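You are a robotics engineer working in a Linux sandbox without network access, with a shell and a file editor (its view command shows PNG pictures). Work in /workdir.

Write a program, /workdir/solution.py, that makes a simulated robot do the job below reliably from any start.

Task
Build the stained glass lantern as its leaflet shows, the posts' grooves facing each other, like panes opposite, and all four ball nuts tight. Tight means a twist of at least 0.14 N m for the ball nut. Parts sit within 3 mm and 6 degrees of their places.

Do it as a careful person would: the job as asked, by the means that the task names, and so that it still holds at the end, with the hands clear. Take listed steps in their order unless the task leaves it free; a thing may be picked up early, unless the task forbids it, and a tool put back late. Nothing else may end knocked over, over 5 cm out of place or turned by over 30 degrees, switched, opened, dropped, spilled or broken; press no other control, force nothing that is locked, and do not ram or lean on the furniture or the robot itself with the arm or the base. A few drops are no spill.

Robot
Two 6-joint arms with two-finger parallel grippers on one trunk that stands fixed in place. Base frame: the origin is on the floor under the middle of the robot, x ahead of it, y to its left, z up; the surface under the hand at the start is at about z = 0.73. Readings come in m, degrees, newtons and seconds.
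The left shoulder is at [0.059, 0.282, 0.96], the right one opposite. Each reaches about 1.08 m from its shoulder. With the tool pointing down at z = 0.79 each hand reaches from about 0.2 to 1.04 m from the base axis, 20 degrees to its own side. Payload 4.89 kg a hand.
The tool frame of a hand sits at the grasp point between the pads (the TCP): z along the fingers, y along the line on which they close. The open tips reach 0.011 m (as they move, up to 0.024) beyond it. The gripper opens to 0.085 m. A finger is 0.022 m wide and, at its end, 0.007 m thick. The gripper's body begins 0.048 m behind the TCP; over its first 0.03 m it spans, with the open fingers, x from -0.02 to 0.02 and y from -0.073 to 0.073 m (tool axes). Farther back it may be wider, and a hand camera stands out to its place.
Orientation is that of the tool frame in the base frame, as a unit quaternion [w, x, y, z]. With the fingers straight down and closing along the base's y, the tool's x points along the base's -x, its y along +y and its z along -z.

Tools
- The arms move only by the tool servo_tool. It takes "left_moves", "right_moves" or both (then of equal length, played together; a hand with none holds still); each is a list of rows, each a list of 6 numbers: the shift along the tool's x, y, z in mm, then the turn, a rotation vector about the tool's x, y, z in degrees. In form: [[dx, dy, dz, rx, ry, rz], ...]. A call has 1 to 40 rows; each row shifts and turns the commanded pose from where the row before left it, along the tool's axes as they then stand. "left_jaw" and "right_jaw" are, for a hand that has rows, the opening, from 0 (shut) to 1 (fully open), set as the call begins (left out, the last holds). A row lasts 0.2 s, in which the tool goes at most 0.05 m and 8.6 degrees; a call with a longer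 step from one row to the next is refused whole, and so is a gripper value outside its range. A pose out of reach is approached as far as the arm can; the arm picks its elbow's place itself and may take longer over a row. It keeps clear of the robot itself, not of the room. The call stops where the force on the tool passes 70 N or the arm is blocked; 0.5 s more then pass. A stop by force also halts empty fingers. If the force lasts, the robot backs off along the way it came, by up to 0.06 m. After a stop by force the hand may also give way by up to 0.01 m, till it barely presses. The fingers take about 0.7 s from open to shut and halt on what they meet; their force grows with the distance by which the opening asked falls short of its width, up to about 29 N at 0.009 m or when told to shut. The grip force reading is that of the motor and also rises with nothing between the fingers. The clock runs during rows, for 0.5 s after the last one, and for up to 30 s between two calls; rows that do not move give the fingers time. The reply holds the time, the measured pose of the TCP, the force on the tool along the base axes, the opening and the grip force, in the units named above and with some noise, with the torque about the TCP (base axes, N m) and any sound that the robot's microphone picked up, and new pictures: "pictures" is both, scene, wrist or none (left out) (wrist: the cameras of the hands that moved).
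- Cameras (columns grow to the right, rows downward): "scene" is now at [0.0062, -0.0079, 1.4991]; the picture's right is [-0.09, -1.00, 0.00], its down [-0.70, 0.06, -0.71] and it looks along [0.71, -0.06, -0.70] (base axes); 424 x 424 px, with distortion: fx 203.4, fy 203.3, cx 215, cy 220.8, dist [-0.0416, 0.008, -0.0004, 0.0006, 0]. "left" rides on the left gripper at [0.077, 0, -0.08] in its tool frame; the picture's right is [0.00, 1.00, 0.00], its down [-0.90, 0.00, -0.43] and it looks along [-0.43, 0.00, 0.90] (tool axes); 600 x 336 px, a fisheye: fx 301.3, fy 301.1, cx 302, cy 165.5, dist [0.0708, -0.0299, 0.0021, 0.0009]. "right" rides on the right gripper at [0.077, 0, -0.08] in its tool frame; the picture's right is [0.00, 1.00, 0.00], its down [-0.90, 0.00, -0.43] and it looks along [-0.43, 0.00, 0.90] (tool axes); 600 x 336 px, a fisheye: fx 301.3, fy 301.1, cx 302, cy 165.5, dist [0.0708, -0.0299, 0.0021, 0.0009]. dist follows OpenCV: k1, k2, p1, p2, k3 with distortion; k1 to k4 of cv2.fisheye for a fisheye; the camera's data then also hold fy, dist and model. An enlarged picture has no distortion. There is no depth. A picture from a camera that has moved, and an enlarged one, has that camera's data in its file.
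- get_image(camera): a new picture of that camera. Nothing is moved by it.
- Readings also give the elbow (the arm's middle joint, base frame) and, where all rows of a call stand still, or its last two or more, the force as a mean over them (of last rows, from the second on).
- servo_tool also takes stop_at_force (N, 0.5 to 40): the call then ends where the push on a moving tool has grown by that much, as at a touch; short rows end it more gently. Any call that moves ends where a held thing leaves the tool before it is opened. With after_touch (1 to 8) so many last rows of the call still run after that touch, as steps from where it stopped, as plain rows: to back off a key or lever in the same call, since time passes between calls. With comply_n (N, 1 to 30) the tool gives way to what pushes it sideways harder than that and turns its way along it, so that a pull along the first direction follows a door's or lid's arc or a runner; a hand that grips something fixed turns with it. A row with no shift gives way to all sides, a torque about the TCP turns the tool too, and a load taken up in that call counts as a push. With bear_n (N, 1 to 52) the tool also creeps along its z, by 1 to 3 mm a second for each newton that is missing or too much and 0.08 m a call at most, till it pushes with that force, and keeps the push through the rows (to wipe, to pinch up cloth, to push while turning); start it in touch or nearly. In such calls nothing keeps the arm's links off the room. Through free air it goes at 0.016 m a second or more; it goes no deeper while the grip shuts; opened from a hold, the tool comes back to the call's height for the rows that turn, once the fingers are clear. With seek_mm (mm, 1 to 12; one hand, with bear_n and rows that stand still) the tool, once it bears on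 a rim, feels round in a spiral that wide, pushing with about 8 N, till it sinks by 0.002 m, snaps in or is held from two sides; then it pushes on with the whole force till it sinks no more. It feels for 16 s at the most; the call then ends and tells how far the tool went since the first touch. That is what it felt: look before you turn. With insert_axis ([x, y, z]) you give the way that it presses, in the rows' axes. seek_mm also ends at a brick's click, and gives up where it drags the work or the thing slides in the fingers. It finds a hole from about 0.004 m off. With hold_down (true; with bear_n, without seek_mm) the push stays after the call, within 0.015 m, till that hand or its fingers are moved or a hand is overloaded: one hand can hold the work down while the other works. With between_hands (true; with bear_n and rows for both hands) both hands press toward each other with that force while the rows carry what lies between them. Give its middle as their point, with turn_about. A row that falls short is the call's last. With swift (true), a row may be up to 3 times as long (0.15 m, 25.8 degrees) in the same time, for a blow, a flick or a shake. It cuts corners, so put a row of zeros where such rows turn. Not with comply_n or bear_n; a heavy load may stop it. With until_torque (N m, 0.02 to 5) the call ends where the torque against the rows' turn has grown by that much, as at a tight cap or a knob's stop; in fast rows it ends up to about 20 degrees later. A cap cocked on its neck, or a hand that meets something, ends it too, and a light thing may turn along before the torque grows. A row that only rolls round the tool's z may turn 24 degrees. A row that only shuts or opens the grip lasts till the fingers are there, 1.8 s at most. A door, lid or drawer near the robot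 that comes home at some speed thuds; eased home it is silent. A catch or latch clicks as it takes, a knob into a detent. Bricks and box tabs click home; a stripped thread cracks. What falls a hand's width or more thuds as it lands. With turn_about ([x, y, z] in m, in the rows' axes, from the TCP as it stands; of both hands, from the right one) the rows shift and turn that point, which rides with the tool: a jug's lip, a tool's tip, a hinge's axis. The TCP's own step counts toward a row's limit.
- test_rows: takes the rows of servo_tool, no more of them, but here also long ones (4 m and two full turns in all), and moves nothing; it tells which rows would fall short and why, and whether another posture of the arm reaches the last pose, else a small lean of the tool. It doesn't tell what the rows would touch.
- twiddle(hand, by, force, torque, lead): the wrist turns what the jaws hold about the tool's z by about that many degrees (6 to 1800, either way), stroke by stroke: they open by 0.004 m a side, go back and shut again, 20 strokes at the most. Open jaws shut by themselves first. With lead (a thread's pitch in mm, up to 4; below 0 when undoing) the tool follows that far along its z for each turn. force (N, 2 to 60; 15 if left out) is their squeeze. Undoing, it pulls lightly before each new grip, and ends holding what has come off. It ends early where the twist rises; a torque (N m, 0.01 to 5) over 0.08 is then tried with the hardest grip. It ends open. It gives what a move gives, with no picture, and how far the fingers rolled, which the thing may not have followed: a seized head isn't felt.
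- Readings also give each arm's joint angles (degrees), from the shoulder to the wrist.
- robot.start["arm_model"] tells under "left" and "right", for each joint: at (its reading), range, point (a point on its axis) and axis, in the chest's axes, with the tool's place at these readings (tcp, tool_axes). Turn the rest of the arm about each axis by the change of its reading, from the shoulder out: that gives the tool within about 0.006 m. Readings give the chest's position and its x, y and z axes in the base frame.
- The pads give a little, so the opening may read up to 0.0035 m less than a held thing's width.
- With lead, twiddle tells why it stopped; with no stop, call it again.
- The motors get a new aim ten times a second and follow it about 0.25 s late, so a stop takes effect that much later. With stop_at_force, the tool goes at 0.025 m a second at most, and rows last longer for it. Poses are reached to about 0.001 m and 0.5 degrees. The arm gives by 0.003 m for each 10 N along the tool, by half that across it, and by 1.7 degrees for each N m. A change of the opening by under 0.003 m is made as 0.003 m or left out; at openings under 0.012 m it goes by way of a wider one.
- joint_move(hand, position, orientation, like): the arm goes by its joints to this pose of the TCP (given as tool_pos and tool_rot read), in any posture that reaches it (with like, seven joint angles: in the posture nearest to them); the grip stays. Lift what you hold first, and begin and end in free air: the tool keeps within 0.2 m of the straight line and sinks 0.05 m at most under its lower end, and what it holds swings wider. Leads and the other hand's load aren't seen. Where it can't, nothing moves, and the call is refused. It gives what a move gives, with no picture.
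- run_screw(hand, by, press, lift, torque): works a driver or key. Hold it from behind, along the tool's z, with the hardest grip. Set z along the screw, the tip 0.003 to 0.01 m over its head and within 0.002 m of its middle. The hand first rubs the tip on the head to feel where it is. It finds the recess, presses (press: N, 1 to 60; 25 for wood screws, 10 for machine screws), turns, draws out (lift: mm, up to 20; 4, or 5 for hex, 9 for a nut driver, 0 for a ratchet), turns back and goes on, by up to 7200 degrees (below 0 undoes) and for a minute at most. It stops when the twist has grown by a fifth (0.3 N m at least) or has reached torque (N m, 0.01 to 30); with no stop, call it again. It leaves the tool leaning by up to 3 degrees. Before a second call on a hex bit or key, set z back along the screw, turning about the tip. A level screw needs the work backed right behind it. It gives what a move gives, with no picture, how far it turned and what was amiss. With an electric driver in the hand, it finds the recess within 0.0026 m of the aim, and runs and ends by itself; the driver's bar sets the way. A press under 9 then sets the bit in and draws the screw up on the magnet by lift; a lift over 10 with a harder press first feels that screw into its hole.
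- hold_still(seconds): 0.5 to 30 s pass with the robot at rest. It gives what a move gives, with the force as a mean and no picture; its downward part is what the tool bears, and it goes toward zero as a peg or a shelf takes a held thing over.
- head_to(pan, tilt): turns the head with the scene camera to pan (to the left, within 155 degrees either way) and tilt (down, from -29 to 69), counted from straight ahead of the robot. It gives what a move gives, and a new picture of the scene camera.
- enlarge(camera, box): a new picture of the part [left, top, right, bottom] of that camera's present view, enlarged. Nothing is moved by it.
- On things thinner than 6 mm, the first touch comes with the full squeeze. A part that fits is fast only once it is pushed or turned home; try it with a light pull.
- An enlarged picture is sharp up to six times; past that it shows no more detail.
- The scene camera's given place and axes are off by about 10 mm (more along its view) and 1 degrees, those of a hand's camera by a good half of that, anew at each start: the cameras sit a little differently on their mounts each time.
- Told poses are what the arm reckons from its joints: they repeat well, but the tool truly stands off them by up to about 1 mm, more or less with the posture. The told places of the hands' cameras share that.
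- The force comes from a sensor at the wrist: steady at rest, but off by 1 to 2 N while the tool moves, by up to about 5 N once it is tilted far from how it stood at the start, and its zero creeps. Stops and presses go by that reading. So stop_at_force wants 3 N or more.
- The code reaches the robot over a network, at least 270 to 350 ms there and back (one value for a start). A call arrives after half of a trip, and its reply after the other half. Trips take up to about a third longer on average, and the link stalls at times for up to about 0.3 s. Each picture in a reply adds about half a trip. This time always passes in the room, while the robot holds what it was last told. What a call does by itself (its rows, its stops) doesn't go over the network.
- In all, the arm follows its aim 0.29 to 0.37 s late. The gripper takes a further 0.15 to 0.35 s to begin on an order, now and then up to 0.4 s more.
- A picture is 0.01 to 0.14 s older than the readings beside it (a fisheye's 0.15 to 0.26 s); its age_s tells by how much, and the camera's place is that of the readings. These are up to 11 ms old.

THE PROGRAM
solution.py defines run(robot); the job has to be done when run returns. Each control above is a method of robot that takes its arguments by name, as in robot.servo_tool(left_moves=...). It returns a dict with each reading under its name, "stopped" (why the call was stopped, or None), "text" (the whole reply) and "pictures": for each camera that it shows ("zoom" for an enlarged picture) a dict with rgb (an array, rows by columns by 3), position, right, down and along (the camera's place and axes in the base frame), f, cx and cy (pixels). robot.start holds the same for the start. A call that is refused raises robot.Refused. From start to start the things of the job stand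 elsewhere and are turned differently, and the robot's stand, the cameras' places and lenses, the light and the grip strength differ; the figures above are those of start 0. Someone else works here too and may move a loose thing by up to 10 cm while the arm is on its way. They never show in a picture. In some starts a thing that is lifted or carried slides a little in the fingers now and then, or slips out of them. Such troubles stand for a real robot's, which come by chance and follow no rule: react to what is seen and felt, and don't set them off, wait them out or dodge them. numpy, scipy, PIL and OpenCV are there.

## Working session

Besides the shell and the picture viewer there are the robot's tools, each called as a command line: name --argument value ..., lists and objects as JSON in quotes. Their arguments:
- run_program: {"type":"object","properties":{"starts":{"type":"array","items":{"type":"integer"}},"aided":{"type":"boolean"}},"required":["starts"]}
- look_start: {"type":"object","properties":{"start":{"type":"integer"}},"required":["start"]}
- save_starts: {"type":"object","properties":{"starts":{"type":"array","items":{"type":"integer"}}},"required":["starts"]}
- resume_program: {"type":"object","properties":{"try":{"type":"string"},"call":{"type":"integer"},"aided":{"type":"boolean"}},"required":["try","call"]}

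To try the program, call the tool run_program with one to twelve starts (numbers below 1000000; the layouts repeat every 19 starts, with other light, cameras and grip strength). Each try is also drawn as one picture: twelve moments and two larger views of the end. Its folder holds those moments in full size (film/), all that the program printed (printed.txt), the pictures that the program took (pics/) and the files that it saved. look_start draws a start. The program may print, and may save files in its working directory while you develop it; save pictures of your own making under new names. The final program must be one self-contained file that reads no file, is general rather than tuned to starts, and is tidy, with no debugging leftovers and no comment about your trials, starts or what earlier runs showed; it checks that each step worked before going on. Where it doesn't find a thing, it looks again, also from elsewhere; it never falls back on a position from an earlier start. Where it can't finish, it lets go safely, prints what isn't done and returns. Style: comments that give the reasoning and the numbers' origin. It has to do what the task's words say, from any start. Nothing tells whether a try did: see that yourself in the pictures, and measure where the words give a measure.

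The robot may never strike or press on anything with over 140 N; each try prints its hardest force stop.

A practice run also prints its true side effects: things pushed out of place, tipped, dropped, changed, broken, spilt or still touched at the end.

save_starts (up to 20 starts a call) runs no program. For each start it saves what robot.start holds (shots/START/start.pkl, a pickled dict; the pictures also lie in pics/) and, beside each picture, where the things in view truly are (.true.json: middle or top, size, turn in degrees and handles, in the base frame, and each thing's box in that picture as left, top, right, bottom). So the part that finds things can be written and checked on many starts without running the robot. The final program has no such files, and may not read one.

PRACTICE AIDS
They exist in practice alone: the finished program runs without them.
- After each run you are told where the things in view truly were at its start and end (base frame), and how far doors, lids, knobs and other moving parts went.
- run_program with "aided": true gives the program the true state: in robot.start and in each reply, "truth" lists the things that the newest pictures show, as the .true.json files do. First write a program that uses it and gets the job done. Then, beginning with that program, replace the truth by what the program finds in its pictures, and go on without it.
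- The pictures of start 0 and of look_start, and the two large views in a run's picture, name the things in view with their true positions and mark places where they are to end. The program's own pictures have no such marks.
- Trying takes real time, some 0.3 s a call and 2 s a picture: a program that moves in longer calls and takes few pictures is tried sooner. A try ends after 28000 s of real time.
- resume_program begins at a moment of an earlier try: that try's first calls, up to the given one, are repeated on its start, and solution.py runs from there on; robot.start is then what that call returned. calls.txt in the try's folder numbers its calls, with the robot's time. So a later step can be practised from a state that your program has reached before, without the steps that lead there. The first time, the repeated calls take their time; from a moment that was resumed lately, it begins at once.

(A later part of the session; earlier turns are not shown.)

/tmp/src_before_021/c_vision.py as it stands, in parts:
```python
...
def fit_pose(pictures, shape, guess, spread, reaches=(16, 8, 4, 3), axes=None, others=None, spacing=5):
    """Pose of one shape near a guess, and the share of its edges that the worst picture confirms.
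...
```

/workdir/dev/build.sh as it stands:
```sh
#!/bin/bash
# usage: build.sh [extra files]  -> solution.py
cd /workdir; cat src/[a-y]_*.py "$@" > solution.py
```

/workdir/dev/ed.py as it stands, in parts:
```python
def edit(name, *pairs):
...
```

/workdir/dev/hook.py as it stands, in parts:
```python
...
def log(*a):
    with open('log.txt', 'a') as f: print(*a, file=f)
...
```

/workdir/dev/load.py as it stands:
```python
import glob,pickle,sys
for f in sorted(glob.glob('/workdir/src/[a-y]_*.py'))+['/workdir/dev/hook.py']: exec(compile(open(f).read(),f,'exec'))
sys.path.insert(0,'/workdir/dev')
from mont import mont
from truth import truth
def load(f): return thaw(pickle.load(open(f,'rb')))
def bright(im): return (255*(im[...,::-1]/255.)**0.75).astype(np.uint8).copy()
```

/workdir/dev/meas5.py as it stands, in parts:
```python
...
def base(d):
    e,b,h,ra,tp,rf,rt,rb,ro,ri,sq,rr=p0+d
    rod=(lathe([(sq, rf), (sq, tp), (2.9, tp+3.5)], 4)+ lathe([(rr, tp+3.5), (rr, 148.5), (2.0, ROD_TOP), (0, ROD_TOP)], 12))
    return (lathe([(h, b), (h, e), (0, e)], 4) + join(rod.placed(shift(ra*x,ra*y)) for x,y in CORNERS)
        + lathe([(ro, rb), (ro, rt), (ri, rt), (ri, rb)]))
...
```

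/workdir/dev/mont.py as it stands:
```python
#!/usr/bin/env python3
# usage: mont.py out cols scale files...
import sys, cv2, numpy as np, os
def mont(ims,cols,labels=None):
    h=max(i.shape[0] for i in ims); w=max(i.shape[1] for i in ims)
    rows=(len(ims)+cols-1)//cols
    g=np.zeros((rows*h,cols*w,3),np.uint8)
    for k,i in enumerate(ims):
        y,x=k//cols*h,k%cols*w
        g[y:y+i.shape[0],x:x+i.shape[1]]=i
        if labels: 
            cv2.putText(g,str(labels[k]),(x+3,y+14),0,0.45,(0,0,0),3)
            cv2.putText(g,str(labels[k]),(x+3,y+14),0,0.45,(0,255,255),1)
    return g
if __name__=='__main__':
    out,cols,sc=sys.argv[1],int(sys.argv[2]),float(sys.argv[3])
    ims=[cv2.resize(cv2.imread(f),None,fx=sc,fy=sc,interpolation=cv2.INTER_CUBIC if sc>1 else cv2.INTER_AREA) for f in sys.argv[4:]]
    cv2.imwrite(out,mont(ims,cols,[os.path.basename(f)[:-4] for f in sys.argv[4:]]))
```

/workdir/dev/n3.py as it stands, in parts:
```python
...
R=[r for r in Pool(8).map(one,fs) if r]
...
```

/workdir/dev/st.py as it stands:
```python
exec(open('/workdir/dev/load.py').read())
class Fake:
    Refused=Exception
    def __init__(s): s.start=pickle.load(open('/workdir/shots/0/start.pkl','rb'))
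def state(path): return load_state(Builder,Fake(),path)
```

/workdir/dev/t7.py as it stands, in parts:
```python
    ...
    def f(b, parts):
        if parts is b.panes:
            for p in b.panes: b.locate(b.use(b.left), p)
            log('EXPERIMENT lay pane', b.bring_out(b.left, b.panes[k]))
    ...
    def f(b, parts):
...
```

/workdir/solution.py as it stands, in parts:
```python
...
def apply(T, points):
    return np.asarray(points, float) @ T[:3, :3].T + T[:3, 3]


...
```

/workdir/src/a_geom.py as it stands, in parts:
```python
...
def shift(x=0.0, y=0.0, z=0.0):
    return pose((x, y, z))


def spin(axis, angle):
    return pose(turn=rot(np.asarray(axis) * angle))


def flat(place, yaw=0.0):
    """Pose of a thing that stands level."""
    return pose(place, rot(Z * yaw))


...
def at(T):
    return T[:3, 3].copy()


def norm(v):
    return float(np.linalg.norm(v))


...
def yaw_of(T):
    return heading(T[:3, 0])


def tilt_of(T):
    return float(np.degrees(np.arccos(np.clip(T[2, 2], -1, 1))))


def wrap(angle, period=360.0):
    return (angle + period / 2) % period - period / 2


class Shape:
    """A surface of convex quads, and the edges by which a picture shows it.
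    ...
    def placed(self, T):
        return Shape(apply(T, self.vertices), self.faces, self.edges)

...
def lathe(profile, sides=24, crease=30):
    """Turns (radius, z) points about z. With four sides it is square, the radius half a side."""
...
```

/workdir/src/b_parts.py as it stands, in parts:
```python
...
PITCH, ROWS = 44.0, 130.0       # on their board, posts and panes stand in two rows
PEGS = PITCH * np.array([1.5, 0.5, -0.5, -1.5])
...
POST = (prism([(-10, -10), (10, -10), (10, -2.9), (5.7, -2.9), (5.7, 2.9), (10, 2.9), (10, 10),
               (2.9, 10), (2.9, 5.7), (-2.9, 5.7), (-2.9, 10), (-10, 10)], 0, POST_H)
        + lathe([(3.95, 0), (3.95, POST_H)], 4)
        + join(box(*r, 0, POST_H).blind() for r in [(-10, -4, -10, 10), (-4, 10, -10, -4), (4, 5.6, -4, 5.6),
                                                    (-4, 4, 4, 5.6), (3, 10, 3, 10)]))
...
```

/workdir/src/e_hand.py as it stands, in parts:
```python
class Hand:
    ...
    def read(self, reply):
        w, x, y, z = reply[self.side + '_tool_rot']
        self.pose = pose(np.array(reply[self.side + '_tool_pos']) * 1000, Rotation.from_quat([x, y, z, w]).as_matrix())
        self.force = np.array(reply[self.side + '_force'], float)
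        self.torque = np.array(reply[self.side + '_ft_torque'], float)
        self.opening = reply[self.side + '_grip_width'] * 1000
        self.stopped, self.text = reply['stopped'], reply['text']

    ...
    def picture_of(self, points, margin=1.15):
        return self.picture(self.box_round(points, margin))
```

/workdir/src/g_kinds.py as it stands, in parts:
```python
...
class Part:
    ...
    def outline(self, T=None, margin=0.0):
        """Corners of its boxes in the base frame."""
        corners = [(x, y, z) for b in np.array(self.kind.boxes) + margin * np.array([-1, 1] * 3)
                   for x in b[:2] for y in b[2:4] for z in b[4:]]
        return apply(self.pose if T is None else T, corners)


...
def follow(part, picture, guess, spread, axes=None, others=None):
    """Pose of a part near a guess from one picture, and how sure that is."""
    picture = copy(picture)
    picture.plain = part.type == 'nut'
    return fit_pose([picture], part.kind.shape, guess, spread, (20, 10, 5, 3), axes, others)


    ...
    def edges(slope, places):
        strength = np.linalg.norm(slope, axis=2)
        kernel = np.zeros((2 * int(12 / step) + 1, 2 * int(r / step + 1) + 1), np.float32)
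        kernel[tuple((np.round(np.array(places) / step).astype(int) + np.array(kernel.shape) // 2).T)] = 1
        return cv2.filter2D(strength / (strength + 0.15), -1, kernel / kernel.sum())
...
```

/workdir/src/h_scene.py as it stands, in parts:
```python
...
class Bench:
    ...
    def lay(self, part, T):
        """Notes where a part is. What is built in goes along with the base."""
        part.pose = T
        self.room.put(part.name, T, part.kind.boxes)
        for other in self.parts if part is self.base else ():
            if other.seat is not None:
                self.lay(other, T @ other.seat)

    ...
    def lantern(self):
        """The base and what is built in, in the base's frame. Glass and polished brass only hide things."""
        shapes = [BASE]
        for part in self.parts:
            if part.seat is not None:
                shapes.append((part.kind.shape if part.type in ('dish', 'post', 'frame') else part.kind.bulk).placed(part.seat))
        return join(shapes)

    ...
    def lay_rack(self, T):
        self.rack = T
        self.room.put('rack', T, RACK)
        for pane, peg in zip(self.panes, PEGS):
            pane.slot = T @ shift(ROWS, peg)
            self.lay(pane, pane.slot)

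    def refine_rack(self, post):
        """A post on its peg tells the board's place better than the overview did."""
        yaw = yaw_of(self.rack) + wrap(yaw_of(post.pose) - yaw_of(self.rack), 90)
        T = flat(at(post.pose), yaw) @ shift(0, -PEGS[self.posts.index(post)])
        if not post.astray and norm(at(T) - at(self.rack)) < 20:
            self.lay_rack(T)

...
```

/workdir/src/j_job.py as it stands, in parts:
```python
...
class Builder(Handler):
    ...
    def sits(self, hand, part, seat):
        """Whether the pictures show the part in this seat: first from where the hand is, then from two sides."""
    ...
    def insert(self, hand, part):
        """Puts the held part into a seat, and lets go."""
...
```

```bash
cd /workdir; grep -n '^def \|^class \|^    def ' src/a_geom.py; sed -n '/^class Shape/,$p' src/a_geom.py; cat dev/q1.py; cat dev/truth.py
```

```text
17:def rot(vector):
22:def rotvec(matrix):
26:def pose(place=(0, 0, 0), turn=np.eye(3)):
32:def shift(x=0.0, y=0.0, z=0.0):
36:def spin(axis, angle):
40:def flat(place, yaw=0.0):
45:def nudge(x):
50:def inv(T):
54:def apply(T, points):
58:def at(T):
62:def norm(v):
66:def unit(v):
70:def heading(v):
74:def yaw_of(T):
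78:def tilt_of(T):
82:def wrap(angle, period=360.0):
86:class Shape:
93:    def __init__(self, vertices, faces, edges):
98:    def __add__(self, other):
105:    def placed(self, T):
108:    def blind(self):
116:def join(shapes):
121:def lathe(profile, sides=24, crease=30):
144:def prism(outline, z0, z1):
153:def box(x0, x1, y0, y1, z0, z1):
class Shape:
    """A surface of convex quads, and the edges by which a picture shows it.

    An edge is (vertex, vertex, face, face). With faces -1 it is a crease and always shows;
    else it lies in a smooth surface and shows only where it forms the outline.
    """

    def __init__(self, vertices, faces, edges):
        self.vertices = np.asarray(vertices, float)
        self.faces = np.asarray(faces, int).reshape(-1, 4)
        self.edges = np.asarray(edges, int).reshape(-1, 4)

    def __add__(self, other):
        nv, nf = len(self.vertices), len(self.faces)
        edges = other.edges + [nv, nv, nf, nf]
        edges[other.edges < 0] = -1
        return Shape(np.vstack([self.vertices, other.vertices]),
                     np.vstack([self.faces, other.faces + nv]), np.vstack([self.edges, edges]))

    def placed(self, T):
        return Shape(apply(T, self.vertices), self.faces, self.edges)

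    def blind(self):
        """The same surface, only to hide what lies behind it."""
        return Shape(self.vertices, self.faces, [])


NOTHING = Shape(np.zeros((0, 3)), [], [])


def join(shapes):
    shapes = list(shapes)
    return sum(shapes[1:], shapes[0])


def lathe(profile, sides=24, crease=30):
    """Turns (radius, z) points about z. With four sides it is square, the radius half a side."""
    profile = np.asarray(profile, float)
    angles = (np.arange(sides) + 0.5) * 2 * np.pi / sides
    ring = np.c_[np.cos(angles), np.sin(angles)] * (np.sqrt(2) if sides == 4 else 1)
    vertices = [(*(r * d), z) for r, z in profile for d in ring]
    slope = [heading(d) for d in np.diff(profile, axis=0)]
    faces, edges = [], []
    for i, (r, _) in enumerate(profile):
        for k in range(sides):
            a, b = i * sides + k, i * sides + (k + 1) % sides
            last = i == len(profile) - 1
            if not last:
                faces.append((a, b, b + sides, a + sides))
                if abs(profile[i + 1, 1] - profile[i, 1]) > 0.01:
                    before = i * sides + (k - 1) % sides
                    edges.append((a, a + sides, -1, -1) if sides == 4 else (a, a + sides, a, before))
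            if r > 0.01:
                sharp = i == 0 or last or abs(wrap(slope[i] - slope[i - 1])) > crease
                edges.append((a, b, -1, -1) if sharp else (a, b, a, a - sides))
    return Shape(vertices, faces, edges)


def prism(outline, z0, z1):
    """The walls over a closed outline."""
    n = len(outline)
    vertices = [(x, y, z) for z in (z0, z1) for x, y in outline]
    pairs = [(k, (k + 1) % n) for k in range(n)]
    edges = [e for a, b in pairs for e in ((a, b, -1, -1), (a + n, b + n, -1, -1), (a, a + n, -1, -1))]
    return Shape(vertices, [(a, b, b + n, a + n) for a, b in pairs], edges)


def box(x0, x1, y0, y1, z0, z1):
    walls = prism([(x0, y0), (x1, y0), (x1, y1), (x0, y1)], z0, z1)
    return Shape(walls.vertices, np.vstack([walls.faces, [(0, 1, 2, 3), (4, 5, 6, 7)]]), walls.edges)

exec(open('/workdir/dev/st.py').read())
def why(h,T,opening,without=(),load=EMPTY):
    q=h.arm.joints(T)
    if not h.arm.allowed(q): return 'joints %s'%q
    own=moved_balls(T,hand_balls(round(opening))); links=h.arm.balls(q); out=[]
    for name in h.room.things:
        if h.room.things[name] and name not in without:
            rest=tuple(n for n in h.room.things if n!=name)
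            out.append((round(h.room.gaps(own,rest).min(),1),name,'hand')); out.append((round(h.room.gaps(links,rest).min()-10,1),name,'links'))
    out.append((round(ball_gap(np.vstack([own[-8:],links]),h.other.waiting)-25,1),'other','')) 
    return sorted(out)[:2]
import json, glob, pickle, numpy as np
def truth(s):
    out=[]; seen=set()
    for c in ('scene','left','right'):
        for t in json.load(open(f'/workdir/shots/{s}/pics/000_{c}.true.json'))['things']:
            k=(t['name'],tuple(t['centre']))
            if k not in seen:
                seen.add(k); out.append(t)
    return out
if __name__=='__main__':
    for s in range(19):
        print('---',s)
        for t in truth(s):
            print('  ',t['name'],t['centre'],t['size'],t['yaw'],t['tilt'],t['foot_top_z'], {k:v for k,v in t.items() if k not in('name','centre','size','yaw','tilt','foot_top_z','box')} or '')
```

```bash
cd /workdir; cat > /tmp/e.py <<'EOF'
import sys; sys.path.insert(0,'dev'); from ed import edit
edit('g', ('def measure_post(part', "    bar = lathe("), '''def groove_turns(pictures, T, others):
    """For each quarter turn of a standing post, how well the pictures show the edges of its grooves there."""
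    ends = np.abs(POST.vertices[POST.edges[:, :2]])
    grooves = Shape(POST.vertices, POST.faces,
                    POST.edges[((ends[..., :2].min(2) < 3) & (ends[..., :2].max(2) > 5)).all(1) & (ends[..., 2].max(1) > 1)])
    return np.array([[fit_pose([p], grooves, T @ spin(Z, yaw), (0.3, 0.3, 0.5, 0.01, 0.01, 0.5), (4, 3), others=others, spacing=3)[1]
                      for p in pictures] for yaw in range(0, 360, 90)]).mean(1)


def measure_post(part, pictures, others):
    """A standing post: first as a plain bar, then which way its grooves face."""
''',
("    T = max((fit_pose(pictures, top, T @", "    return fit_pose(pictures, POST, T"), '''    T = T @ spin(Z, 90 * groove_turns(pictures, T, others).argmax())
''',
'''             for x, y in [(0, 0), (3, 0), (-3, 0), (0, 3), (0, -3)]), key''', '''             for x, y in product((0, -4, 4), repeat=2)), key''')
edit('h', '''        self.lay_rack(rack)
        for post, peg in zip(self.posts, PEGS):
            self.lay(post, rack @ shift(0, peg))
''', '''        self.lay_rack(rack)
''', '''        for pane, peg in zip(self.panes, PEGS):
            pane.slot = T @ shift(ROWS, peg)
            self.lay(pane, pane.slot)
''', '''        for post, pane, peg in zip(self.posts, self.panes, PEGS):
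            pane.slot = T @ shift(ROWS, peg)
            self.lay(pane, pane.slot)
            if post.seat is None and not post.astray:
                self.lay(post, T @ shift(0, peg))
''', ('    def refine_rack', '    def note_tray'), '''    def refine_rack(self, post, T):
        """A post that is measured on its peg, at T, tells the board's place better than the overview did."""
        yaw = yaw_of(self.rack) + wrap(yaw_of(T) - yaw_of(self.rack), 90)
        rack = flat(at(T), yaw) @ shift(0, -PEGS[self.posts.index(post)])
        if not post.astray and norm(at(rack) - at(self.rack)) < 20:
            self.lay_rack(rack)

''', '''        self.lay(part, T)
        if part.type == 'post':
            self.refine_rack(part)
''', '''        if part.type == 'post':
            self.refine_rack(part, T)
        self.lay(part, T)
''')
edit('j', '''            found, quality = follow(part, hand.picture_of(part.outline(T, 8)), T, (0.7, 0.7, 1.5, 1, 1, 1.5),
                                    others=self.lantern().placed(self.base.pose))
''', '''            picture, others = hand.picture_of(part.outline(T, 8)), self.lantern().placed(self.base.pose)
            found, quality = follow(part, picture, T, (0.7, 0.7, 1.5, 1, 1, 1.5), others=others)
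            if part.type == 'post':         # in a single picture, a wrong turn may lead by up to 0.15
                evidence = groove_turns([picture], found, others)
                log(' grooves', evidence)
                quality *= evidence.max() - evidence[0] < 0.35
''', '''        if not home or not self.sits(hand, part, seat):
            self.lay(part, self.base.pose @ seat)
''', '''        if not home or not self.sits(hand, part, seat):
            self.lay(part, self.base.pose @ seat)
''')
EOF
python /tmp/e.py; cat > /tmp/t.py <<'EOF'
exec(open('/workdir/dev/load.py').read())
from multiprocessing import Pool
def job(f):
    part,P,others,*_=load(f)
    if tilt_of(part.pose)>10: return None
    T,q=measure_post(part,P,others); E=groove_turns(P,T,others)
    return f[5:],round(q,2),E,at(T)-at(part.pose),round(yaw_of(T))
fs=sorted(glob.glob('runs/025_*/data/*_m_post*'))
with Pool(2) as p: R=[r for r in p.map(job,fs) if r]
R.sort(key=lambda r:r[1])
for r in R[:8]: print(*r)
print([r for r in R if 'start85' in r[0]])
EOF
time python /tmp/t.py
```

```text
025_start80/data/053_m_post4.pkl 0.65 [0.92 0.52 0.1  0.51] [-3.1   1.58  1.25] 84
025_start83/data/059_m_post4.pkl 0.71 [0.9  0.53 0.34 0.54] [-3.84  1.54  0.99] 85
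025_start85/data/053_m_post3.pkl 0.72 [0.87 0.63 0.15 0.6 ] [-6.72  3.66  0.72] -106
025_start86/data/056_m_post4.pkl 0.75 [0.91 0.61 0.49 0.54] [-6.05  1.73  0.25] 85
025_start83/data/050_m_post3.pkl 0.76 [0.9  0.65 0.16 0.59] [-3.86  1.67  0.91] -95
025_start84/data/044_m_post2.pkl 0.76 [0.92 0.63 0.21 0.66] [ 1.35 -1.07 -0.54] 94
025_start86/data/047_m_post3.pkl 0.76 [0.89 0.64 0.2  0.65] [-4.4   1.49  1.1 ] -95
025_start88/data/053_m_post4.pkl 0.76 [0.96 0.52 0.11 0.52] [ 4.67 -0.89  0.19] 85
[('025_start85/data/053_m_post3.pkl', 0.72, array([0.87, 0.63, 0.15, 0.6 ]), array([-6.72,  3.66,  0.72]), -106), ('025_start85/data/044_m_post2.pkl', 0.82, array([0.94, 0.69, 0.21, 0.67]), array([-4.91,  3.1 ,  0.03]), 74), ('025_start85/data/035_m_post1.pkl', 0.83, array([0.93, 0.65, 0.16, 0.61]), array([-3.99,  2.91, -0.18]), 164), ('025_start85/data/064_m_post4.pkl', 0.88, array([0.97, 0.69, 0.4 , 0.69]), array([-7.19,  4.08,  0.26]), 74), ('025_start85/data/055_m_post3.pkl', 0.89, array([0.86, 0.44, 0.23, 0.42]), array([ 4.35, -0.19,  8.98]), -107), ('025_start85/data/066_m_post4.pkl', 0.9, array([0.95, 0.66, 0.18, 0.66]), array([ 2.87, -0.15,  9.84]), 73)]
real	0m5.577s
user	0m9.722s
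sys	0m0.266s
```

```bash
cd /workdir; cat > /tmp/e.py <<'EOF'
import sys; sys.path.insert(0,'dev'); from ed import edit
edit('h', '''            if post.seat is None and not post.astray:
''', '''            if post.pose is None or not post.astray and norm(at(post.pose) - apply(T, (0, peg, 0))) < 25:
''')
EOF
python /tmp/e.py; sed -i 's/^EXPERIMENTS = .*/EXPERIMENTS = {}/' dev/t7.py; dev/build.sh dev/hook.py dev/t7.py; python -c "import ast;ast.parse(open('solution.py').read())"; df -h /workdir | tail -1
```

```text
/dev/vda        252G   16G   66G  20% /
```

run_program --starts '[85,89,90,91,92,93,94,95,96,97,98,99]'

```text
start 85: the program ran to its end; ended at 2461 s after 848 calls; force stops 0; side effects: none; picture: runs/026_start85/film.png
truly, at the start (base frame, m): lantern base middle [0.569, -0.041, 0.805], turned -11.0 degrees; candle dish middle [0.573, -0.445, 0.736], turned -147.0 degrees; tea light middle [0.605, -0.366, 0.744], turned -18.0 degrees; grooved corner post middle [0.527, 0.265, 0.795], turned 163.0 degrees; grooved corner post middle [0.514, 0.223, 0.795], turned 73.0 degrees; grooved corner post middle [0.502, 0.18, 0.795], turned -107.0 degrees; grooved corner post middle [0.489, 0.138, 0.795], turned 73.0 degrees; tulip pane middle [0.652, 0.229, 0.794], turned 163.0 degrees; diamond pane middle [0.614, 0.103, 0.794], turned 163.0 degrees; tulip pane middle [0.639, 0.187, 0.794], turned 163.0 degrees; diamond pane middle [0.627, 0.145, 0.794], turned 163.0 degrees; top frame middle [0.633, -0.207, 0.756], turned 90.0 degrees; lantern roof middle [0.422, -0.344, 0.764], turned 168.0 degrees; ball nut middle [0.423, -0.023, 0.74], turned 156.0 degrees; ball nut middle [0.721, -0.126, 0.74], turned -106.0 degrees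; ball nut middle [0.72, -0.322, 0.74], turned 22.0 degrees
truly, at the end (base frame, m): lantern base middle [0.568, -0.04, 0.805], turned -11.0 degrees; candle dish middle [0.568, -0.04, 0.758], turned -93.0 degrees; tea light middle [0.568, -0.04, 0.763], turned -26.0 degrees; grooved corner post middle [0.621, -0.004, 0.807], turned 169.0 degrees; grooved corner post middle [0.604, -0.093, 0.807], turned 79.0 degrees; grooved corner post middle [0.532, 0.013, 0.807], turned -101.0 degrees; grooved corner post middle [0.515, -0.076, 0.807], turned -11.0 degrees; tulip pane middle [0.523, -0.032, 0.806], turned 79.0 degrees; diamond pane middle [0.56, -0.085, 0.806], turned 169.0 degrees; tulip pane middle [0.613, -0.048, 0.806], turned 79.0 degrees; diamond pane middle [0.577, 0.005, 0.806], turned 169.0 degrees; top frame middle [0.569, -0.04, 0.866], turned 79.0 degrees; lantern roof middle [0.569, -0.04, 0.89], turned 169.0 degrees; ball nut middle [0.533, 0.012, 0.882], turned -96.0 degrees; ball nut middle [0.621, -0.005, 0.882], turned 22.0 degrees; ball nut middle [0.604, -0.093, 0.882], turned 12.0 degrees
The lantern is built, and all four nuts are tight.

start 89: the program ran to its end; ended at 2791 s after 1030 calls; force stops 0; side effects: none; picture: runs/026_start89/film.png
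truly, at the start (base frame, m): lantern base middle [0.433, -0.043, 0.805], turned 90.0 degrees; candle dish middle [0.292, -0.203, 0.736], turned 110.0 degrees; tea light middle [0.452, -0.445, 0.738], turned -119.0 degrees; grooved corner post middle [0.504, 0.241, 0.795], turned -171.0 degrees; grooved corner post middle [0.511, 0.198, 0.795], turned 99.0 degrees; grooved corner post middle [0.518, 0.154, 0.795], turned -81.0 degrees; grooved corner post middle [0.524, 0.111, 0.795], turned 99.0 degrees; tulip pane middle [0.633, 0.262, 0.794], turned -171.0 degrees; diamond pane middle [0.652, 0.132, 0.794], turned -171.0 degrees; tulip pane middle [0.639, 0.219, 0.794], turned -171.0 degrees; diamond pane middle [0.646, 0.175, 0.794], turned -171.0 degrees; top frame middle [0.633, -0.207, 0.756], turned 90.0 degrees; lantern roof middle [0.619, -0.022, 0.756], turned -179.0 degrees; ball nut middle [0.429, -0.339, 0.744], turned -159.0 degrees; ball nut middle [0.417, -0.204, 0.74], turned -114.0 degrees; ball nut middle [0.65, -0.383, 0.74], turned 166.0 degrees
truly, at the end (base frame, m): lantern base middle [0.432, -0.042, 0.805], turned 89.0 degrees; candle dish middle [0.433, -0.042, 0.758], turned 82.0 degrees; tea light middle [0.432, -0.043, 0.763], turned -166.0 degrees; grooved corner post middle [0.478, 0.002, 0.807], turned 178.0 degrees; grooved corner post middle [0.477, -0.088, 0.807], turned 89.0 degrees; grooved corner post middle [0.387, 0.003, 0.807], turned -89.0 degrees; grooved corner post middle [0.386, -0.087, 0.807], turned -1.0 degrees; tulip pane middle [0.433, 0.004, 0.806], turned 179.0 degrees; diamond pane middle [0.387, -0.043, 0.806], turned 89.0 degrees; tulip pane middle [0.431, -0.088, 0.806], turned 179.0 degrees; diamond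 pane middle [0.478, -0.044, 0.806], turned 89.0 degrees; top frame middle [0.432, -0.042, 0.866], turned 89.0 degrees; lantern roof middle [0.431, -0.041, 0.89], turned 179.0 degrees; ball nut middle [0.388, 0.003, 0.882], turned -69.0 degrees; ball nut middle [0.387, -0.087, 0.882], turned 23.0 degrees; ball nut middle [0.476, -0.088, 0.882], turned -123.0 degrees
The lantern is built, and all four nuts are tight.

start 90: the program ran to its end; ended at 2523 s after 849 calls; force stops 0; side effects: none; picture: runs/026_start90/film.png
truly, at the start (base frame, m): lantern base middle [0.623, -0.115, 0.805], turned -86.0 degrees; candle dish middle [0.466, -0.172, 0.736], turned -80.0 degrees; tea light middle [0.409, -0.388, 0.738], turned 152.0 degrees; grooved corner post middle [0.441, 0.143, 0.795], turned 180.0 degrees; grooved corner post middle [0.441, 0.099, 0.795], turned 90.0 degrees; grooved corner post middle [0.441, 0.055, 0.795], turned -90.0 degrees; grooved corner post middle [0.441, 0.011, 0.795], turned 90.0 degrees; tulip pane middle [0.571, 0.144, 0.794], turned 180.0 degrees; diamond pane middle [0.571, 0.012, 0.794], turned 180.0 degrees; tulip pane middle [0.571, 0.1, 0.794], turned 180.0 degrees; diamond pane middle [0.571, 0.056, 0.794], turned 180.0 degrees; top frame middle [0.692, -0.313, 0.756], turned 89.0 degrees; lantern roof middle [0.382, -0.286, 0.756], turned -176.0 degrees; ball nut middle [0.578, -0.489, 0.74], turned 39.0 degrees; ball nut middle [0.752, -0.17, 0.74], turned 67.0 degrees; ball nut middle [0.468, -0.43, 0.74], turned -74.0 degrees
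truly, at the end (base frame, m): lantern base middle [0.623, -0.115, 0.805], turned -86.0 degrees; candle dish middle [0.623, -0.115, 0.758], turned -62.0 degrees; tea light middle [0.623, -0.115, 0.763], turned 156.0 degrees; grooved corner post middle [0.664, -0.067, 0.807], turned -176.0 degrees; grooved corner post middle [0.671, -0.157, 0.807], turned 94.0 degrees; grooved corner post middle [0.574, -0.073, 0.807], turned -86.0 degrees; grooved corner post middle [0.581, -0.163, 0.807], turned 3.0 degrees; tulip pane middle [0.619, -0.071, 0.806], turned -176.0 degrees; diamond pane middle [0.578, -0.119, 0.806], turned -85.0 degrees; tulip pane middle [0.626, -0.16, 0.806], turned -175.0 degrees; diamond pane middle [0.668, -0.112, 0.806], turned -86.0 degrees; top frame middle [0.623, -0.115, 0.866], turned 95.0 degrees; lantern roof middle [0.623, -0.116, 0.89], turned -176.0 degrees; ball nut middle [0.581, -0.163, 0.882], turned -126.0 degrees; ball nut middle [0.671, -0.157, 0.882], turned -108.0 degrees; ball nut middle [0.664, -0.067, 0.882], turned -137.0 degrees
The lantern is built, and all four nuts are tight.

start 91: the program ran to its end; ended at 2673 s after 926 calls; force stops 0; side effects: none; picture: runs/026_start91/film.png
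truly, at the start (base frame, m): lantern base middle [0.754, -0.019, 0.805], turned -97.0 degrees; candle dish middle [0.881, -0.075, 0.736], turned -94.0 degrees; tea light middle [0.597, -0.348, 0.744], turned -50.0 degrees; grooved corner post middle [0.668, 0.237, 0.795], turned -155.0 degrees; grooved corner post middle [0.686, 0.197, 0.795], turned 115.0 degrees; grooved corner post middle [0.705, 0.157, 0.795], turned -65.0 degrees; grooved corner post middle [0.723, 0.117, 0.795], turned 115.0 degrees; tulip pane middle [0.785, 0.293, 0.794], turned -155.0 degrees; diamond pane middle [0.84, 0.173, 0.794], turned -155.0 degrees; tulip pane middle [0.804, 0.253, 0.794], turned -155.0 degrees; diamond pane middle [0.822, 0.213, 0.794], turned -155.0 degrees; top frame middle [0.814, -0.25, 0.756], turned 88.0 degrees; lantern roof middle [0.6, -0.001, 0.756], turned -96.0 degrees; ball nut middle [0.638, -0.157, 0.742], turned 96.0 degrees; ball nut middle [0.653, -0.294, 0.75], turned -27.0 degrees; ball nut middle [0.735, -0.152, 0.74], turned 57.0 degrees
truly, at the end (base frame, m): lantern base middle [0.754, -0.019, 0.805], turned -97.0 degrees; candle dish middle [0.753, -0.02, 0.758], turned -45.0 degrees; tea light middle [0.754, -0.019, 0.763], turned -54.0 degrees; grooved corner post middle [0.804, 0.02, 0.807], turned 173.0 degrees; grooved corner post middle [0.704, -0.058, 0.807], turned -8.0 degrees; grooved corner post middle [0.715, 0.031, 0.807], turned -95.0 degrees; grooved corner post middle [0.793, -0.07, 0.807], turned 83.0 degrees; tulip pane middle [0.759, 0.025, 0.806], turned 173.0 degrees; diamond pane middle [0.71, -0.013, 0.806], turned -97.0 degrees; tulip pane middle [0.749, -0.063, 0.806], turned 173.0 degrees; diamond pane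 middle [0.799, -0.025, 0.806], turned -97.0 degrees; top frame middle [0.755, -0.019, 0.866], turned 83.0 degrees; lantern roof middle [0.755, -0.019, 0.89], turned -97.0 degrees; ball nut middle [0.704, -0.058, 0.882], turned 84.0 degrees; ball nut middle [0.715, 0.031, 0.882], turned 50.0 degrees; ball nut middle [0.804, 0.02, 0.882], turned 42.0 degrees
nut 4: the nut 4 is no longer where it was
nut 1: it slipped out of the fingers
The lantern is built, and all four nuts are tight.

start 92: the program ran to its end; ended at 2669 s after 951 calls; force stops 0; side effects: none; picture: runs/026_start92/film.png
truly, at the start (base frame, m): lantern base middle [0.516, -0.033, 0.805], turned 165.0 degrees; candle dish middle [0.683, -0.417, 0.736], turned 141.0 degrees; tea light middle [0.575, -0.285, 0.748], turned -42.0 degrees; grooved corner post middle [0.602, 0.309, 0.795], turned 159.0 degrees; grooved corner post middle [0.586, 0.268, 0.795], turned 69.0 degrees; grooved corner post middle [0.57, 0.227, 0.795], turned -111.0 degrees; grooved corner post middle [0.554, 0.186, 0.795], turned 69.0 degrees; tulip pane middle [0.724, 0.263, 0.794], turned 159.0 degrees; diamond pane middle [0.676, 0.14, 0.794], turned 159.0 degrees; tulip pane middle [0.708, 0.222, 0.794], turned 159.0 degrees; diamond pane middle [0.692, 0.181, 0.794], turned 159.0 degrees; top frame middle [0.733, -0.207, 0.756], turned 90.0 degrees; lantern roof middle [0.533, -0.411, 0.756], turned 163.0 degrees; ball nut middle [0.698, -0.101, 0.74], turned -77.0 degrees; ball nut middle [0.763, -0.095, 0.74], turned -49.0 degrees; ball nut middle [0.471, -0.206, 0.74], turned -142.0 degrees
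truly, at the end (base frame, m): lantern base middle [0.515, -0.033, 0.805], turned 165.0 degrees; candle dish middle [0.514, -0.033, 0.758], turned 157.0 degrees; tea light middle [0.515, -0.033, 0.763], turned -40.0 degrees; grooved corner post middle [0.569, -0.001, 0.807], turned 161.0 degrees; grooved corner post middle [0.547, -0.088, 0.807], turned 76.0 degrees; grooved corner post middle [0.482, 0.023, 0.807], turned -105.0 degrees; grooved corner post middle [0.459, -0.065, 0.807], turned -15.0 degrees; tulip pane middle [0.557, -0.045, 0.806], turned 76.0 degrees; diamond pane middle [0.503, -0.076, 0.806], turned -15.0 degrees; tulip pane middle [0.47, -0.022, 0.806], turned 75.0 degrees; diamond pane middle [0.525, 0.011, 0.806], turned -15.0 degrees; top frame middle [0.514, -0.034, 0.866], turned 75.0 degrees; lantern roof middle [0.514, -0.033, 0.89], turned -105.0 degrees; ball nut middle [0.547, -0.088, 0.882], turned -101.0 degrees; ball nut middle [0.57, -0.001, 0.882], turned -94.0 degrees; ball nut middle [0.483, 0.022, 0.882], turned 39.0 degrees
frame: it slipped out of the fingers
nut 3: the nut 3 was not recognised
nut 3: the nut 3 was not found
The lantern is built, and all four nuts are tight.

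start 93: the program ran to its end; ended at 2454 s after 836 calls; force stops 0; side effects: none; picture: runs/026_start93/film.png
truly, at the start (base frame, m): lantern base middle [0.548, -0.023, 0.805], turned 8.0 degrees; candle dish middle [0.378, 0.035, 0.736], turned -101.0 degrees; tea light middle [0.424, -0.172, 0.744], turned -59.0 degrees; grooved corner post middle [0.439, 0.243, 0.795], turned -158.0 degrees; grooved corner post middle [0.455, 0.202, 0.795], turned 112.0 degrees; grooved corner post middle [0.472, 0.161, 0.795], turned -68.0 degrees; grooved corner post middle [0.489, 0.121, 0.795], turned 112.0 degrees; tulip pane middle [0.558, 0.294, 0.794], turned -158.0 degrees; diamond pane middle [0.608, 0.172, 0.794], turned -158.0 degrees; tulip pane middle [0.575, 0.253, 0.794], turned -158.0 degrees; diamond pane middle [0.592, 0.212, 0.794], turned -158.0 degrees; top frame middle [0.633, -0.207, 0.756], turned 90.0 degrees; lantern roof middle [0.686, -0.076, 0.756], turned 58.0 degrees; ball nut middle [0.448, -0.397, 0.74], turned -175.0 degrees; ball nut middle [0.653, -0.379, 0.74], turned -55.0 degrees; ball nut middle [0.403, -0.241, 0.74], turned -145.0 degrees
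truly, at the end (base frame, m): lantern base middle [0.547, -0.023, 0.805], turned 7.0 degrees; candle dish middle [0.547, -0.023, 0.758], turned -136.0 degrees; tea light middle [0.546, -0.023, 0.763], turned -68.0 degrees; grooved corner post middle [0.586, 0.027, 0.807], turned -171.0 degrees; grooved corner post middle [0.597, -0.062, 0.807], turned 97.0 degrees; grooved corner post middle [0.497, 0.016, 0.807], turned -83.0 degrees; grooved corner post middle [0.508, -0.074, 0.807], turned 7.0 degrees; tulip pane middle [0.541, 0.021, 0.806], turned -173.0 degrees; diamond pane middle [0.503, -0.029, 0.806], turned -83.0 degrees; tulip pane middle [0.552, -0.068, 0.806], turned -173.0 degrees; diamond pane middle [0.592, -0.017, 0.806], turned -83.0 degrees; top frame middle [0.546, -0.023, 0.866], turned 97.0 degrees; lantern roof middle [0.546, -0.024, 0.89], turned 97.0 degrees; ball nut middle [0.508, -0.073, 0.882], turned 12.0 degrees; ball nut middle [0.496, 0.016, 0.882], turned 26.0 degrees; ball nut middle [0.586, 0.027, 0.882], turned -77.0 degrees
The lantern is built, and all four nuts are tight.

start 94: the program ran to its end; ended at 2283 s after 750 calls; force stops 0; side effects: none; picture: runs/026_start94/film.png
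truly, at the start (base frame, m): lantern base middle [0.596, -0.04, 0.805], turned -80.0 degrees; candle dish middle [0.28, -0.19, 0.736], turned -123.0 degrees; tea light middle [0.54, -0.236, 0.748], turned -61.0 degrees; grooved corner post middle [0.481, 0.278, 0.795], turned 175.0 degrees; grooved corner post middle [0.477, 0.234, 0.795], turned 85.0 degrees; grooved corner post middle [0.473, 0.191, 0.795], turned -95.0 degrees; grooved corner post middle [0.469, 0.147, 0.795], turned 85.0 degrees; tulip pane middle [0.611, 0.268, 0.794], turned 175.0 degrees; diamond pane middle [0.599, 0.137, 0.794], turned 175.0 degrees; tulip pane middle [0.607, 0.224, 0.794], turned 175.0 degrees; diamond pane middle [0.603, 0.181, 0.794], turned 175.0 degrees; top frame middle [0.659, -0.252, 0.756], turned 90.0 degrees; lantern roof middle [0.344, -0.023, 0.756], turned 155.0 degrees; ball nut middle [0.38, -0.157, 0.74], turned -128.0 degrees; ball nut middle [0.455, -0.038, 0.74], turned -86.0 degrees; ball nut middle [0.467, -0.253, 0.75], turned -173.0 degrees
truly, at the end (base frame, m): lantern base middle [0.595, -0.04, 0.805], turned -80.0 degrees; tea light middle [0.595, -0.04, 0.763], turned -67.0 degrees; grooved corner post middle [0.632, 0.011, 0.807], turned -170.0 degrees; grooved corner post middle [0.647, -0.077, 0.807], turned 100.0 degrees; grooved corner post middle [0.543, -0.003, 0.807], turned -80.0 degrees; grooved corner post middle [0.558, -0.092, 0.807], turned 10.0 degrees; tulip pane middle [0.587, 0.003, 0.806], turned -171.0 degrees; diamond pane middle [0.64, -0.033, 0.806], turned 100.0 degrees; tulip pane middle [0.602, -0.084, 0.806], turned -170.0 degrees; diamond pane middle [0.551, -0.047, 0.806], turned 100.0 degrees; top frame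 middle [0.595, -0.041, 0.866], turned 100.0 degrees; lantern roof middle [0.595, -0.041, 0.89], turned 100.0 degrees; ball nut middle [0.632, 0.012, 0.882], turned 1.0 degrees; ball nut middle [0.543, -0.004, 0.882], turned -135.0 degrees; ball nut middle [0.647, -0.077, 0.882], turned -37.0 degrees; ball nut middle [0.559, -0.092, 0.882], turned 124.0 degrees
The lantern is built, and all four nuts are tight.

start 95: the program ran to its end; ended at 2627 s after 884 calls; force stops 0; side effects: none; picture: runs/026_start95/film.png
truly, at the start (base frame, m): lantern base middle [0.717, -0.031, 0.805], turned -94.0 degrees; candle dish middle [0.539, -0.066, 0.736], turned 128.0 degrees; tea light middle [0.866, 0.027, 0.738], turned -75.0 degrees; grooved corner post middle [0.602, 0.22, 0.795], turned -177.0 degrees; grooved corner post middle [0.604, 0.176, 0.795], turned 93.0 degrees; grooved corner post middle [0.607, 0.132, 0.795], turned -87.0 degrees; grooved corner post middle [0.609, 0.088, 0.795], turned 93.0 degrees; tulip pane middle [0.732, 0.229, 0.794], turned -177.0 degrees; diamond pane middle [0.739, 0.097, 0.794], turned -177.0 degrees; tulip pane middle [0.734, 0.185, 0.794], turned -177.0 degrees; diamond pane middle [0.736, 0.141, 0.794], turned -177.0 degrees; top frame middle [0.84, -0.194, 0.756], turned 87.0 degrees; lantern roof middle [0.698, -0.445, 0.756], turned -158.0 degrees; ball nut middle [0.623, -0.256, 0.74], turned 161.0 degrees; ball nut middle [0.921, -0.243, 0.74], turned -114.0 degrees; ball nut middle [0.921, -0.089, 0.74], turned -9.0 degrees
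truly, at the end (base frame, m): lantern base middle [0.717, -0.031, 0.805], turned -94.0 degrees; candle dish middle [0.717, -0.031, 0.758], turned 168.0 degrees; tea light middle [0.717, -0.031, 0.763], turned -102.0 degrees; grooved corner post middle [0.765, 0.01, 0.807], turned 174.0 degrees; grooved corner post middle [0.758, -0.08, 0.807], turned 86.0 degrees; grooved corner post middle [0.676, 0.017, 0.807], turned -94.0 degrees; grooved corner post middle [0.668, -0.073, 0.807], turned -5.0 degrees; tulip pane middle [0.721, 0.013, 0.806], turned 176.0 degrees; diamond pane middle [0.672, -0.029, 0.806], turned -94.0 degrees; tulip pane middle [0.713, -0.076, 0.806], turned 176.0 degrees; diamond pane middle [0.761, -0.035, 0.806], turned -94.0 degrees; top frame middle [0.717, -0.031, 0.866], turned 86.0 degrees; lantern roof middle [0.717, -0.031, 0.89], turned -94.0 degrees; ball nut middle [0.758, -0.08, 0.882], turned 41.0 degrees; ball nut middle [0.765, 0.01, 0.882], turned 32.0 degrees; ball nut middle [0.675, 0.017, 0.882], turned -169.0 degrees
pane 2: it slipped out of the fingers
The lantern is built, and all four nuts are tight.

start 96: the program ran to its end; ended at 2443 s after 797 calls; force stops 0; side effects: none; picture: runs/026_start96/film.png
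truly, at the start (base frame, m): lantern base middle [0.707, -0.034, 0.805], turned 153.0 degrees; candle dish middle [0.548, -0.415, 0.736], turned 57.0 degrees; tea light middle [0.443, -0.09, 0.738], turned -102.0 degrees; grooved corner post middle [0.6, 0.265, 0.795], turned -170.0 degrees; grooved corner post middle [0.608, 0.221, 0.795], turned 100.0 degrees; grooved corner post middle [0.615, 0.178, 0.795], turned -80.0 degrees; grooved corner post middle [0.623, 0.135, 0.795], turned 100.0 degrees; tulip pane middle [0.728, 0.289, 0.794], turned -170.0 degrees; diamond pane middle [0.751, 0.159, 0.794], turned -170.0 degrees; tulip pane middle [0.735, 0.246, 0.794], turned -170.0 degrees; diamond pane middle [0.743, 0.202, 0.794], turned -170.0 degrees; top frame middle [0.733, -0.207, 0.756], turned 90.0 degrees; lantern roof middle [0.525, -0.226, 0.765], turned 53.0 degrees; ball nut middle [0.56, -0.004, 0.74], turned -64.0 degrees; ball nut middle [0.482, -0.308, 0.74], turned -127.0 degrees; ball nut middle [0.67, -0.368, 0.74], turned -106.0 degrees
truly, at the end (base frame, m): lantern base middle [0.706, -0.034, 0.805], turned 153.0 degrees; tea light middle [0.706, -0.034, 0.763], turned -105.0 degrees; grooved corner post middle [0.767, -0.015, 0.807], turned 152.0 degrees; grooved corner post middle [0.725, -0.095, 0.807], turned 62.0 degrees; grooved corner post middle [0.686, 0.027, 0.807], turned -118.0 degrees; grooved corner post middle [0.645, -0.053, 0.807], turned -26.0 degrees; tulip pane middle [0.665, -0.013, 0.806], turned -117.0 degrees; diamond pane middle [0.686, -0.073, 0.806], turned -28.0 degrees; tulip pane middle [0.746, -0.054, 0.806], turned -118.0 degrees; diamond pane middle [0.727, 0.006, 0.806], turned -28.0 degrees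; top frame middle [0.706, -0.034, 0.866], turned 62.0 degrees; lantern roof middle [0.707, -0.034, 0.89], turned 63.0 degrees; ball nut middle [0.645, -0.053, 0.882], turned 113.0 degrees; ball nut middle [0.767, -0.015, 0.882], turned 21.0 degrees; ball nut middle [0.687, 0.027, 0.882], turned 65.0 degrees; ball nut middle [0.725, -0.095, 0.882], turned 120.0 degrees
The lantern is built, and all four nuts are tight.

start 97: the program ran to its end; ended at 2719 s after 899 calls; force stops 0; side effects: none; picture: runs/026_start97/film.png
truly, at the start (base frame, m): lantern base middle [0.534, -0.122, 0.805], turned -84.0 degrees; candle dish middle [0.58, -0.536, 0.736], turned 161.0 degrees; tea light middle [0.391, -0.3, 0.738], turned -142.0 degrees; grooved corner post middle [0.486, 0.158, 0.795], turned -168.0 degrees; grooved corner post middle [0.495, 0.115, 0.795], turned 102.0 degrees; grooved corner post middle [0.505, 0.073, 0.795], turned -78.0 degrees; grooved corner post middle [0.514, 0.03, 0.795], turned 102.0 degrees; tulip pane middle [0.612, 0.188, 0.794], turned -168.0 degrees; diamond pane middle [0.641, 0.059, 0.794], turned -168.0 degrees; tulip pane middle [0.622, 0.145, 0.794], turned -168.0 degrees; diamond pane middle [0.631, 0.102, 0.794], turned -168.0 degrees; top frame middle [0.633, -0.307, 0.756], turned 90.0 degrees; lantern roof middle [0.424, -0.401, 0.764], turned -37.0 degrees; ball nut middle [0.664, -0.216, 0.74], turned -31.0 degrees; ball nut middle [0.73, -0.211, 0.74], turned -14.0 degrees; ball nut middle [0.408, -0.225, 0.74], turned 34.0 degrees
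truly, at the end (base frame, m): lantern base middle [0.534, -0.121, 0.805], turned -84.0 degrees; candle dish middle [0.534, -0.122, 0.758], turned -160.0 degrees; tea light middle [0.534, -0.122, 0.763], turned -135.0 degrees; grooved corner post middle [0.574, -0.072, 0.807], turned -176.0 degrees; grooved corner post middle [0.583, -0.162, 0.807], turned 99.0 degrees; grooved corner post middle [0.485, -0.082, 0.807], turned -84.0 degrees; grooved corner post middle [0.494, -0.171, 0.807], turned 6.0 degrees; tulip pane middle [0.53, -0.076, 0.806], turned -174.0 degrees; diamond pane middle [0.49, -0.126, 0.806], turned -84.0 degrees; tulip pane middle [0.539, -0.166, 0.806], turned -174.0 degrees; diamond pane middle [0.578, -0.117, 0.806], turned -84.0 degrees; top frame middle [0.534, -0.122, 0.866], turned 96.0 degrees; lantern roof middle [0.535, -0.123, 0.89], turned 6.0 degrees; ball nut middle [0.574, -0.072, 0.882], turned -46.0 degrees; ball nut middle [0.584, -0.161, 0.882], turned -40.0 degrees; ball nut middle [0.494, -0.171, 0.882], turned -134.0 degrees
nut 3: the nut 3 is no longer where it was
The lantern is built, and all four nuts are tight.

start 98: the program ran to its end; ended at 2479 s after 830 calls; force stops 0; side effects: none; picture: runs/026_start98/film.png
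truly, at the start (base frame, m): lantern base middle [0.84, -0.022, 0.805], turned -94.0 degrees; candle dish middle [0.721, -0.311, 0.742], turned -134.0 degrees; tea light middle [0.813, -0.131, 0.745], turned -114.0 degrees; grooved corner post middle [0.722, 0.287, 0.795], turned 177.0 degrees; grooved corner post middle [0.719, 0.243, 0.795], turned 87.0 degrees; grooved corner post middle [0.717, 0.199, 0.795], turned -93.0 degrees; grooved corner post middle [0.714, 0.155, 0.795], turned 87.0 degrees; tulip pane middle [0.852, 0.282, 0.794], turned 177.0 degrees; diamond pane middle [0.844, 0.15, 0.794], turned 177.0 degrees; tulip pane middle [0.849, 0.238, 0.794], turned 177.0 degrees; diamond pane middle [0.847, 0.194, 0.794], turned 177.0 degrees; top frame middle [0.933, -0.207, 0.756], turned 90.0 degrees; lantern roof middle [0.758, -0.434, 0.756], turned 36.0 degrees; ball nut middle [0.954, -0.403, 0.74], turned -17.0 degrees; ball nut middle [0.968, -0.364, 0.74], turned -101.0 degrees; ball nut middle [1.032, -0.328, 0.74], turned 45.0 degrees
truly, at the end (base frame, m): lantern base middle [0.762, 0.012, 0.805], turned -70.0 degrees; candle dish middle [0.761, 0.012, 0.758], turned -111.0 degrees; tea light middle [0.762, 0.012, 0.763], turned -125.0 degrees; grooved corner post middle [0.79, 0.07, 0.807], turned -160.0 degrees; grooved corner post middle [0.734, -0.045, 0.807], turned 20.0 degrees; grooved corner post middle [0.704, 0.04, 0.807], turned -71.0 degrees; grooved corner post middle [0.82, -0.015, 0.807], turned 110.0 degrees; tulip pane middle [0.747, 0.055, 0.806], turned -161.0 degrees; diamond pane middle [0.72, -0.002, 0.806], turned 110.0 degrees; tulip pane middle [0.778, -0.031, 0.806], turned -161.0 degrees; diamond pane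 middle [0.806, 0.027, 0.806], turned 109.0 degrees; top frame middle [0.763, 0.012, 0.866], turned 110.0 degrees; lantern roof middle [0.762, 0.012, 0.89], turned 109.0 degrees; ball nut middle [0.735, -0.045, 0.882], turned 1.0 degrees; ball nut middle [0.82, -0.015, 0.882], turned -27.0 degrees; ball nut middle [0.789, 0.07, 0.882], turned -2.0 degrees
The lantern is built, and all four nuts are tight.

start 99: the program ran to its end; ended at 2452 s after 827 calls; force stops 0; side effects: none; picture: runs/026_start99/film.png
truly, at the start (base frame, m): lantern base middle [0.605, -0.073, 0.805], turned -4.0 degrees; candle dish middle [0.614, -0.26, 0.746], turned -60.0 degrees; tea light middle [0.821, -0.448, 0.738], turned -68.0 degrees; grooved corner post middle [0.539, 0.221, 0.795], turned 174.0 degrees; grooved corner post middle [0.535, 0.177, 0.795], turned 84.0 degrees; grooved corner post middle [0.53, 0.134, 0.795], turned -96.0 degrees; grooved corner post middle [0.526, 0.09, 0.795], turned 84.0 degrees; tulip pane middle [0.669, 0.21, 0.794], turned 174.0 degrees; diamond pane middle [0.656, 0.079, 0.794], turned 174.0 degrees; tulip pane middle [0.664, 0.166, 0.794], turned 174.0 degrees; diamond pane middle [0.66, 0.122, 0.794], turned 174.0 degrees; top frame middle [0.74, -0.239, 0.756], turned 92.0 degrees; lantern roof middle [0.383, -0.169, 0.756], turned -115.0 degrees; ball nut middle [0.576, -0.401, 0.739], turned -46.0 degrees; ball nut middle [0.758, -0.36, 0.75], turned -69.0 degrees; ball nut middle [0.567, -0.189, 0.75], turned -163.0 degrees
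truly, at the end (base frame, m): lantern base middle [0.605, -0.073, 0.805], turned -4.0 degrees; candle dish middle [0.605, -0.073, 0.758], turned -19.0 degrees; tea light middle [0.605, -0.073, 0.763], turned -82.0 degrees; grooved corner post middle [0.653, -0.032, 0.807], turned 176.0 degrees; grooved corner post middle [0.647, -0.121, 0.807], turned 88.0 degrees; grooved corner post middle [0.564, -0.025, 0.807], turned -94.0 degrees; grooved corner post middle [0.557, -0.115, 0.807], turned -4.0 degrees; tulip pane middle [0.609, -0.028, 0.806], turned 176.0 degrees; diamond pane middle [0.56, -0.07, 0.806], turned 86.0 degrees; tulip pane middle [0.602, -0.118, 0.806], turned 176.0 degrees; diamond pane middle [0.649, -0.076, 0.806], turned 86.0 degrees; top frame middle [0.605, -0.073, 0.866], turned 86.0 degrees; lantern roof middle [0.605, -0.072, 0.89], turned -94.0 degrees; ball nut middle [0.563, -0.025, 0.882], turned 122.0 degrees; ball nut middle [0.647, -0.121, 0.882], turned 127.0 degrees; ball nut middle [0.557, -0.115, 0.882], turned -75.0 degrees
light: the light is no longer where it was
nut 1: the nut 1 is no longer where it was
nut 2: it slipped out of the fingers
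roof: it slipped out of the fingers
The lantern is built, and all four nuts are tight.
```

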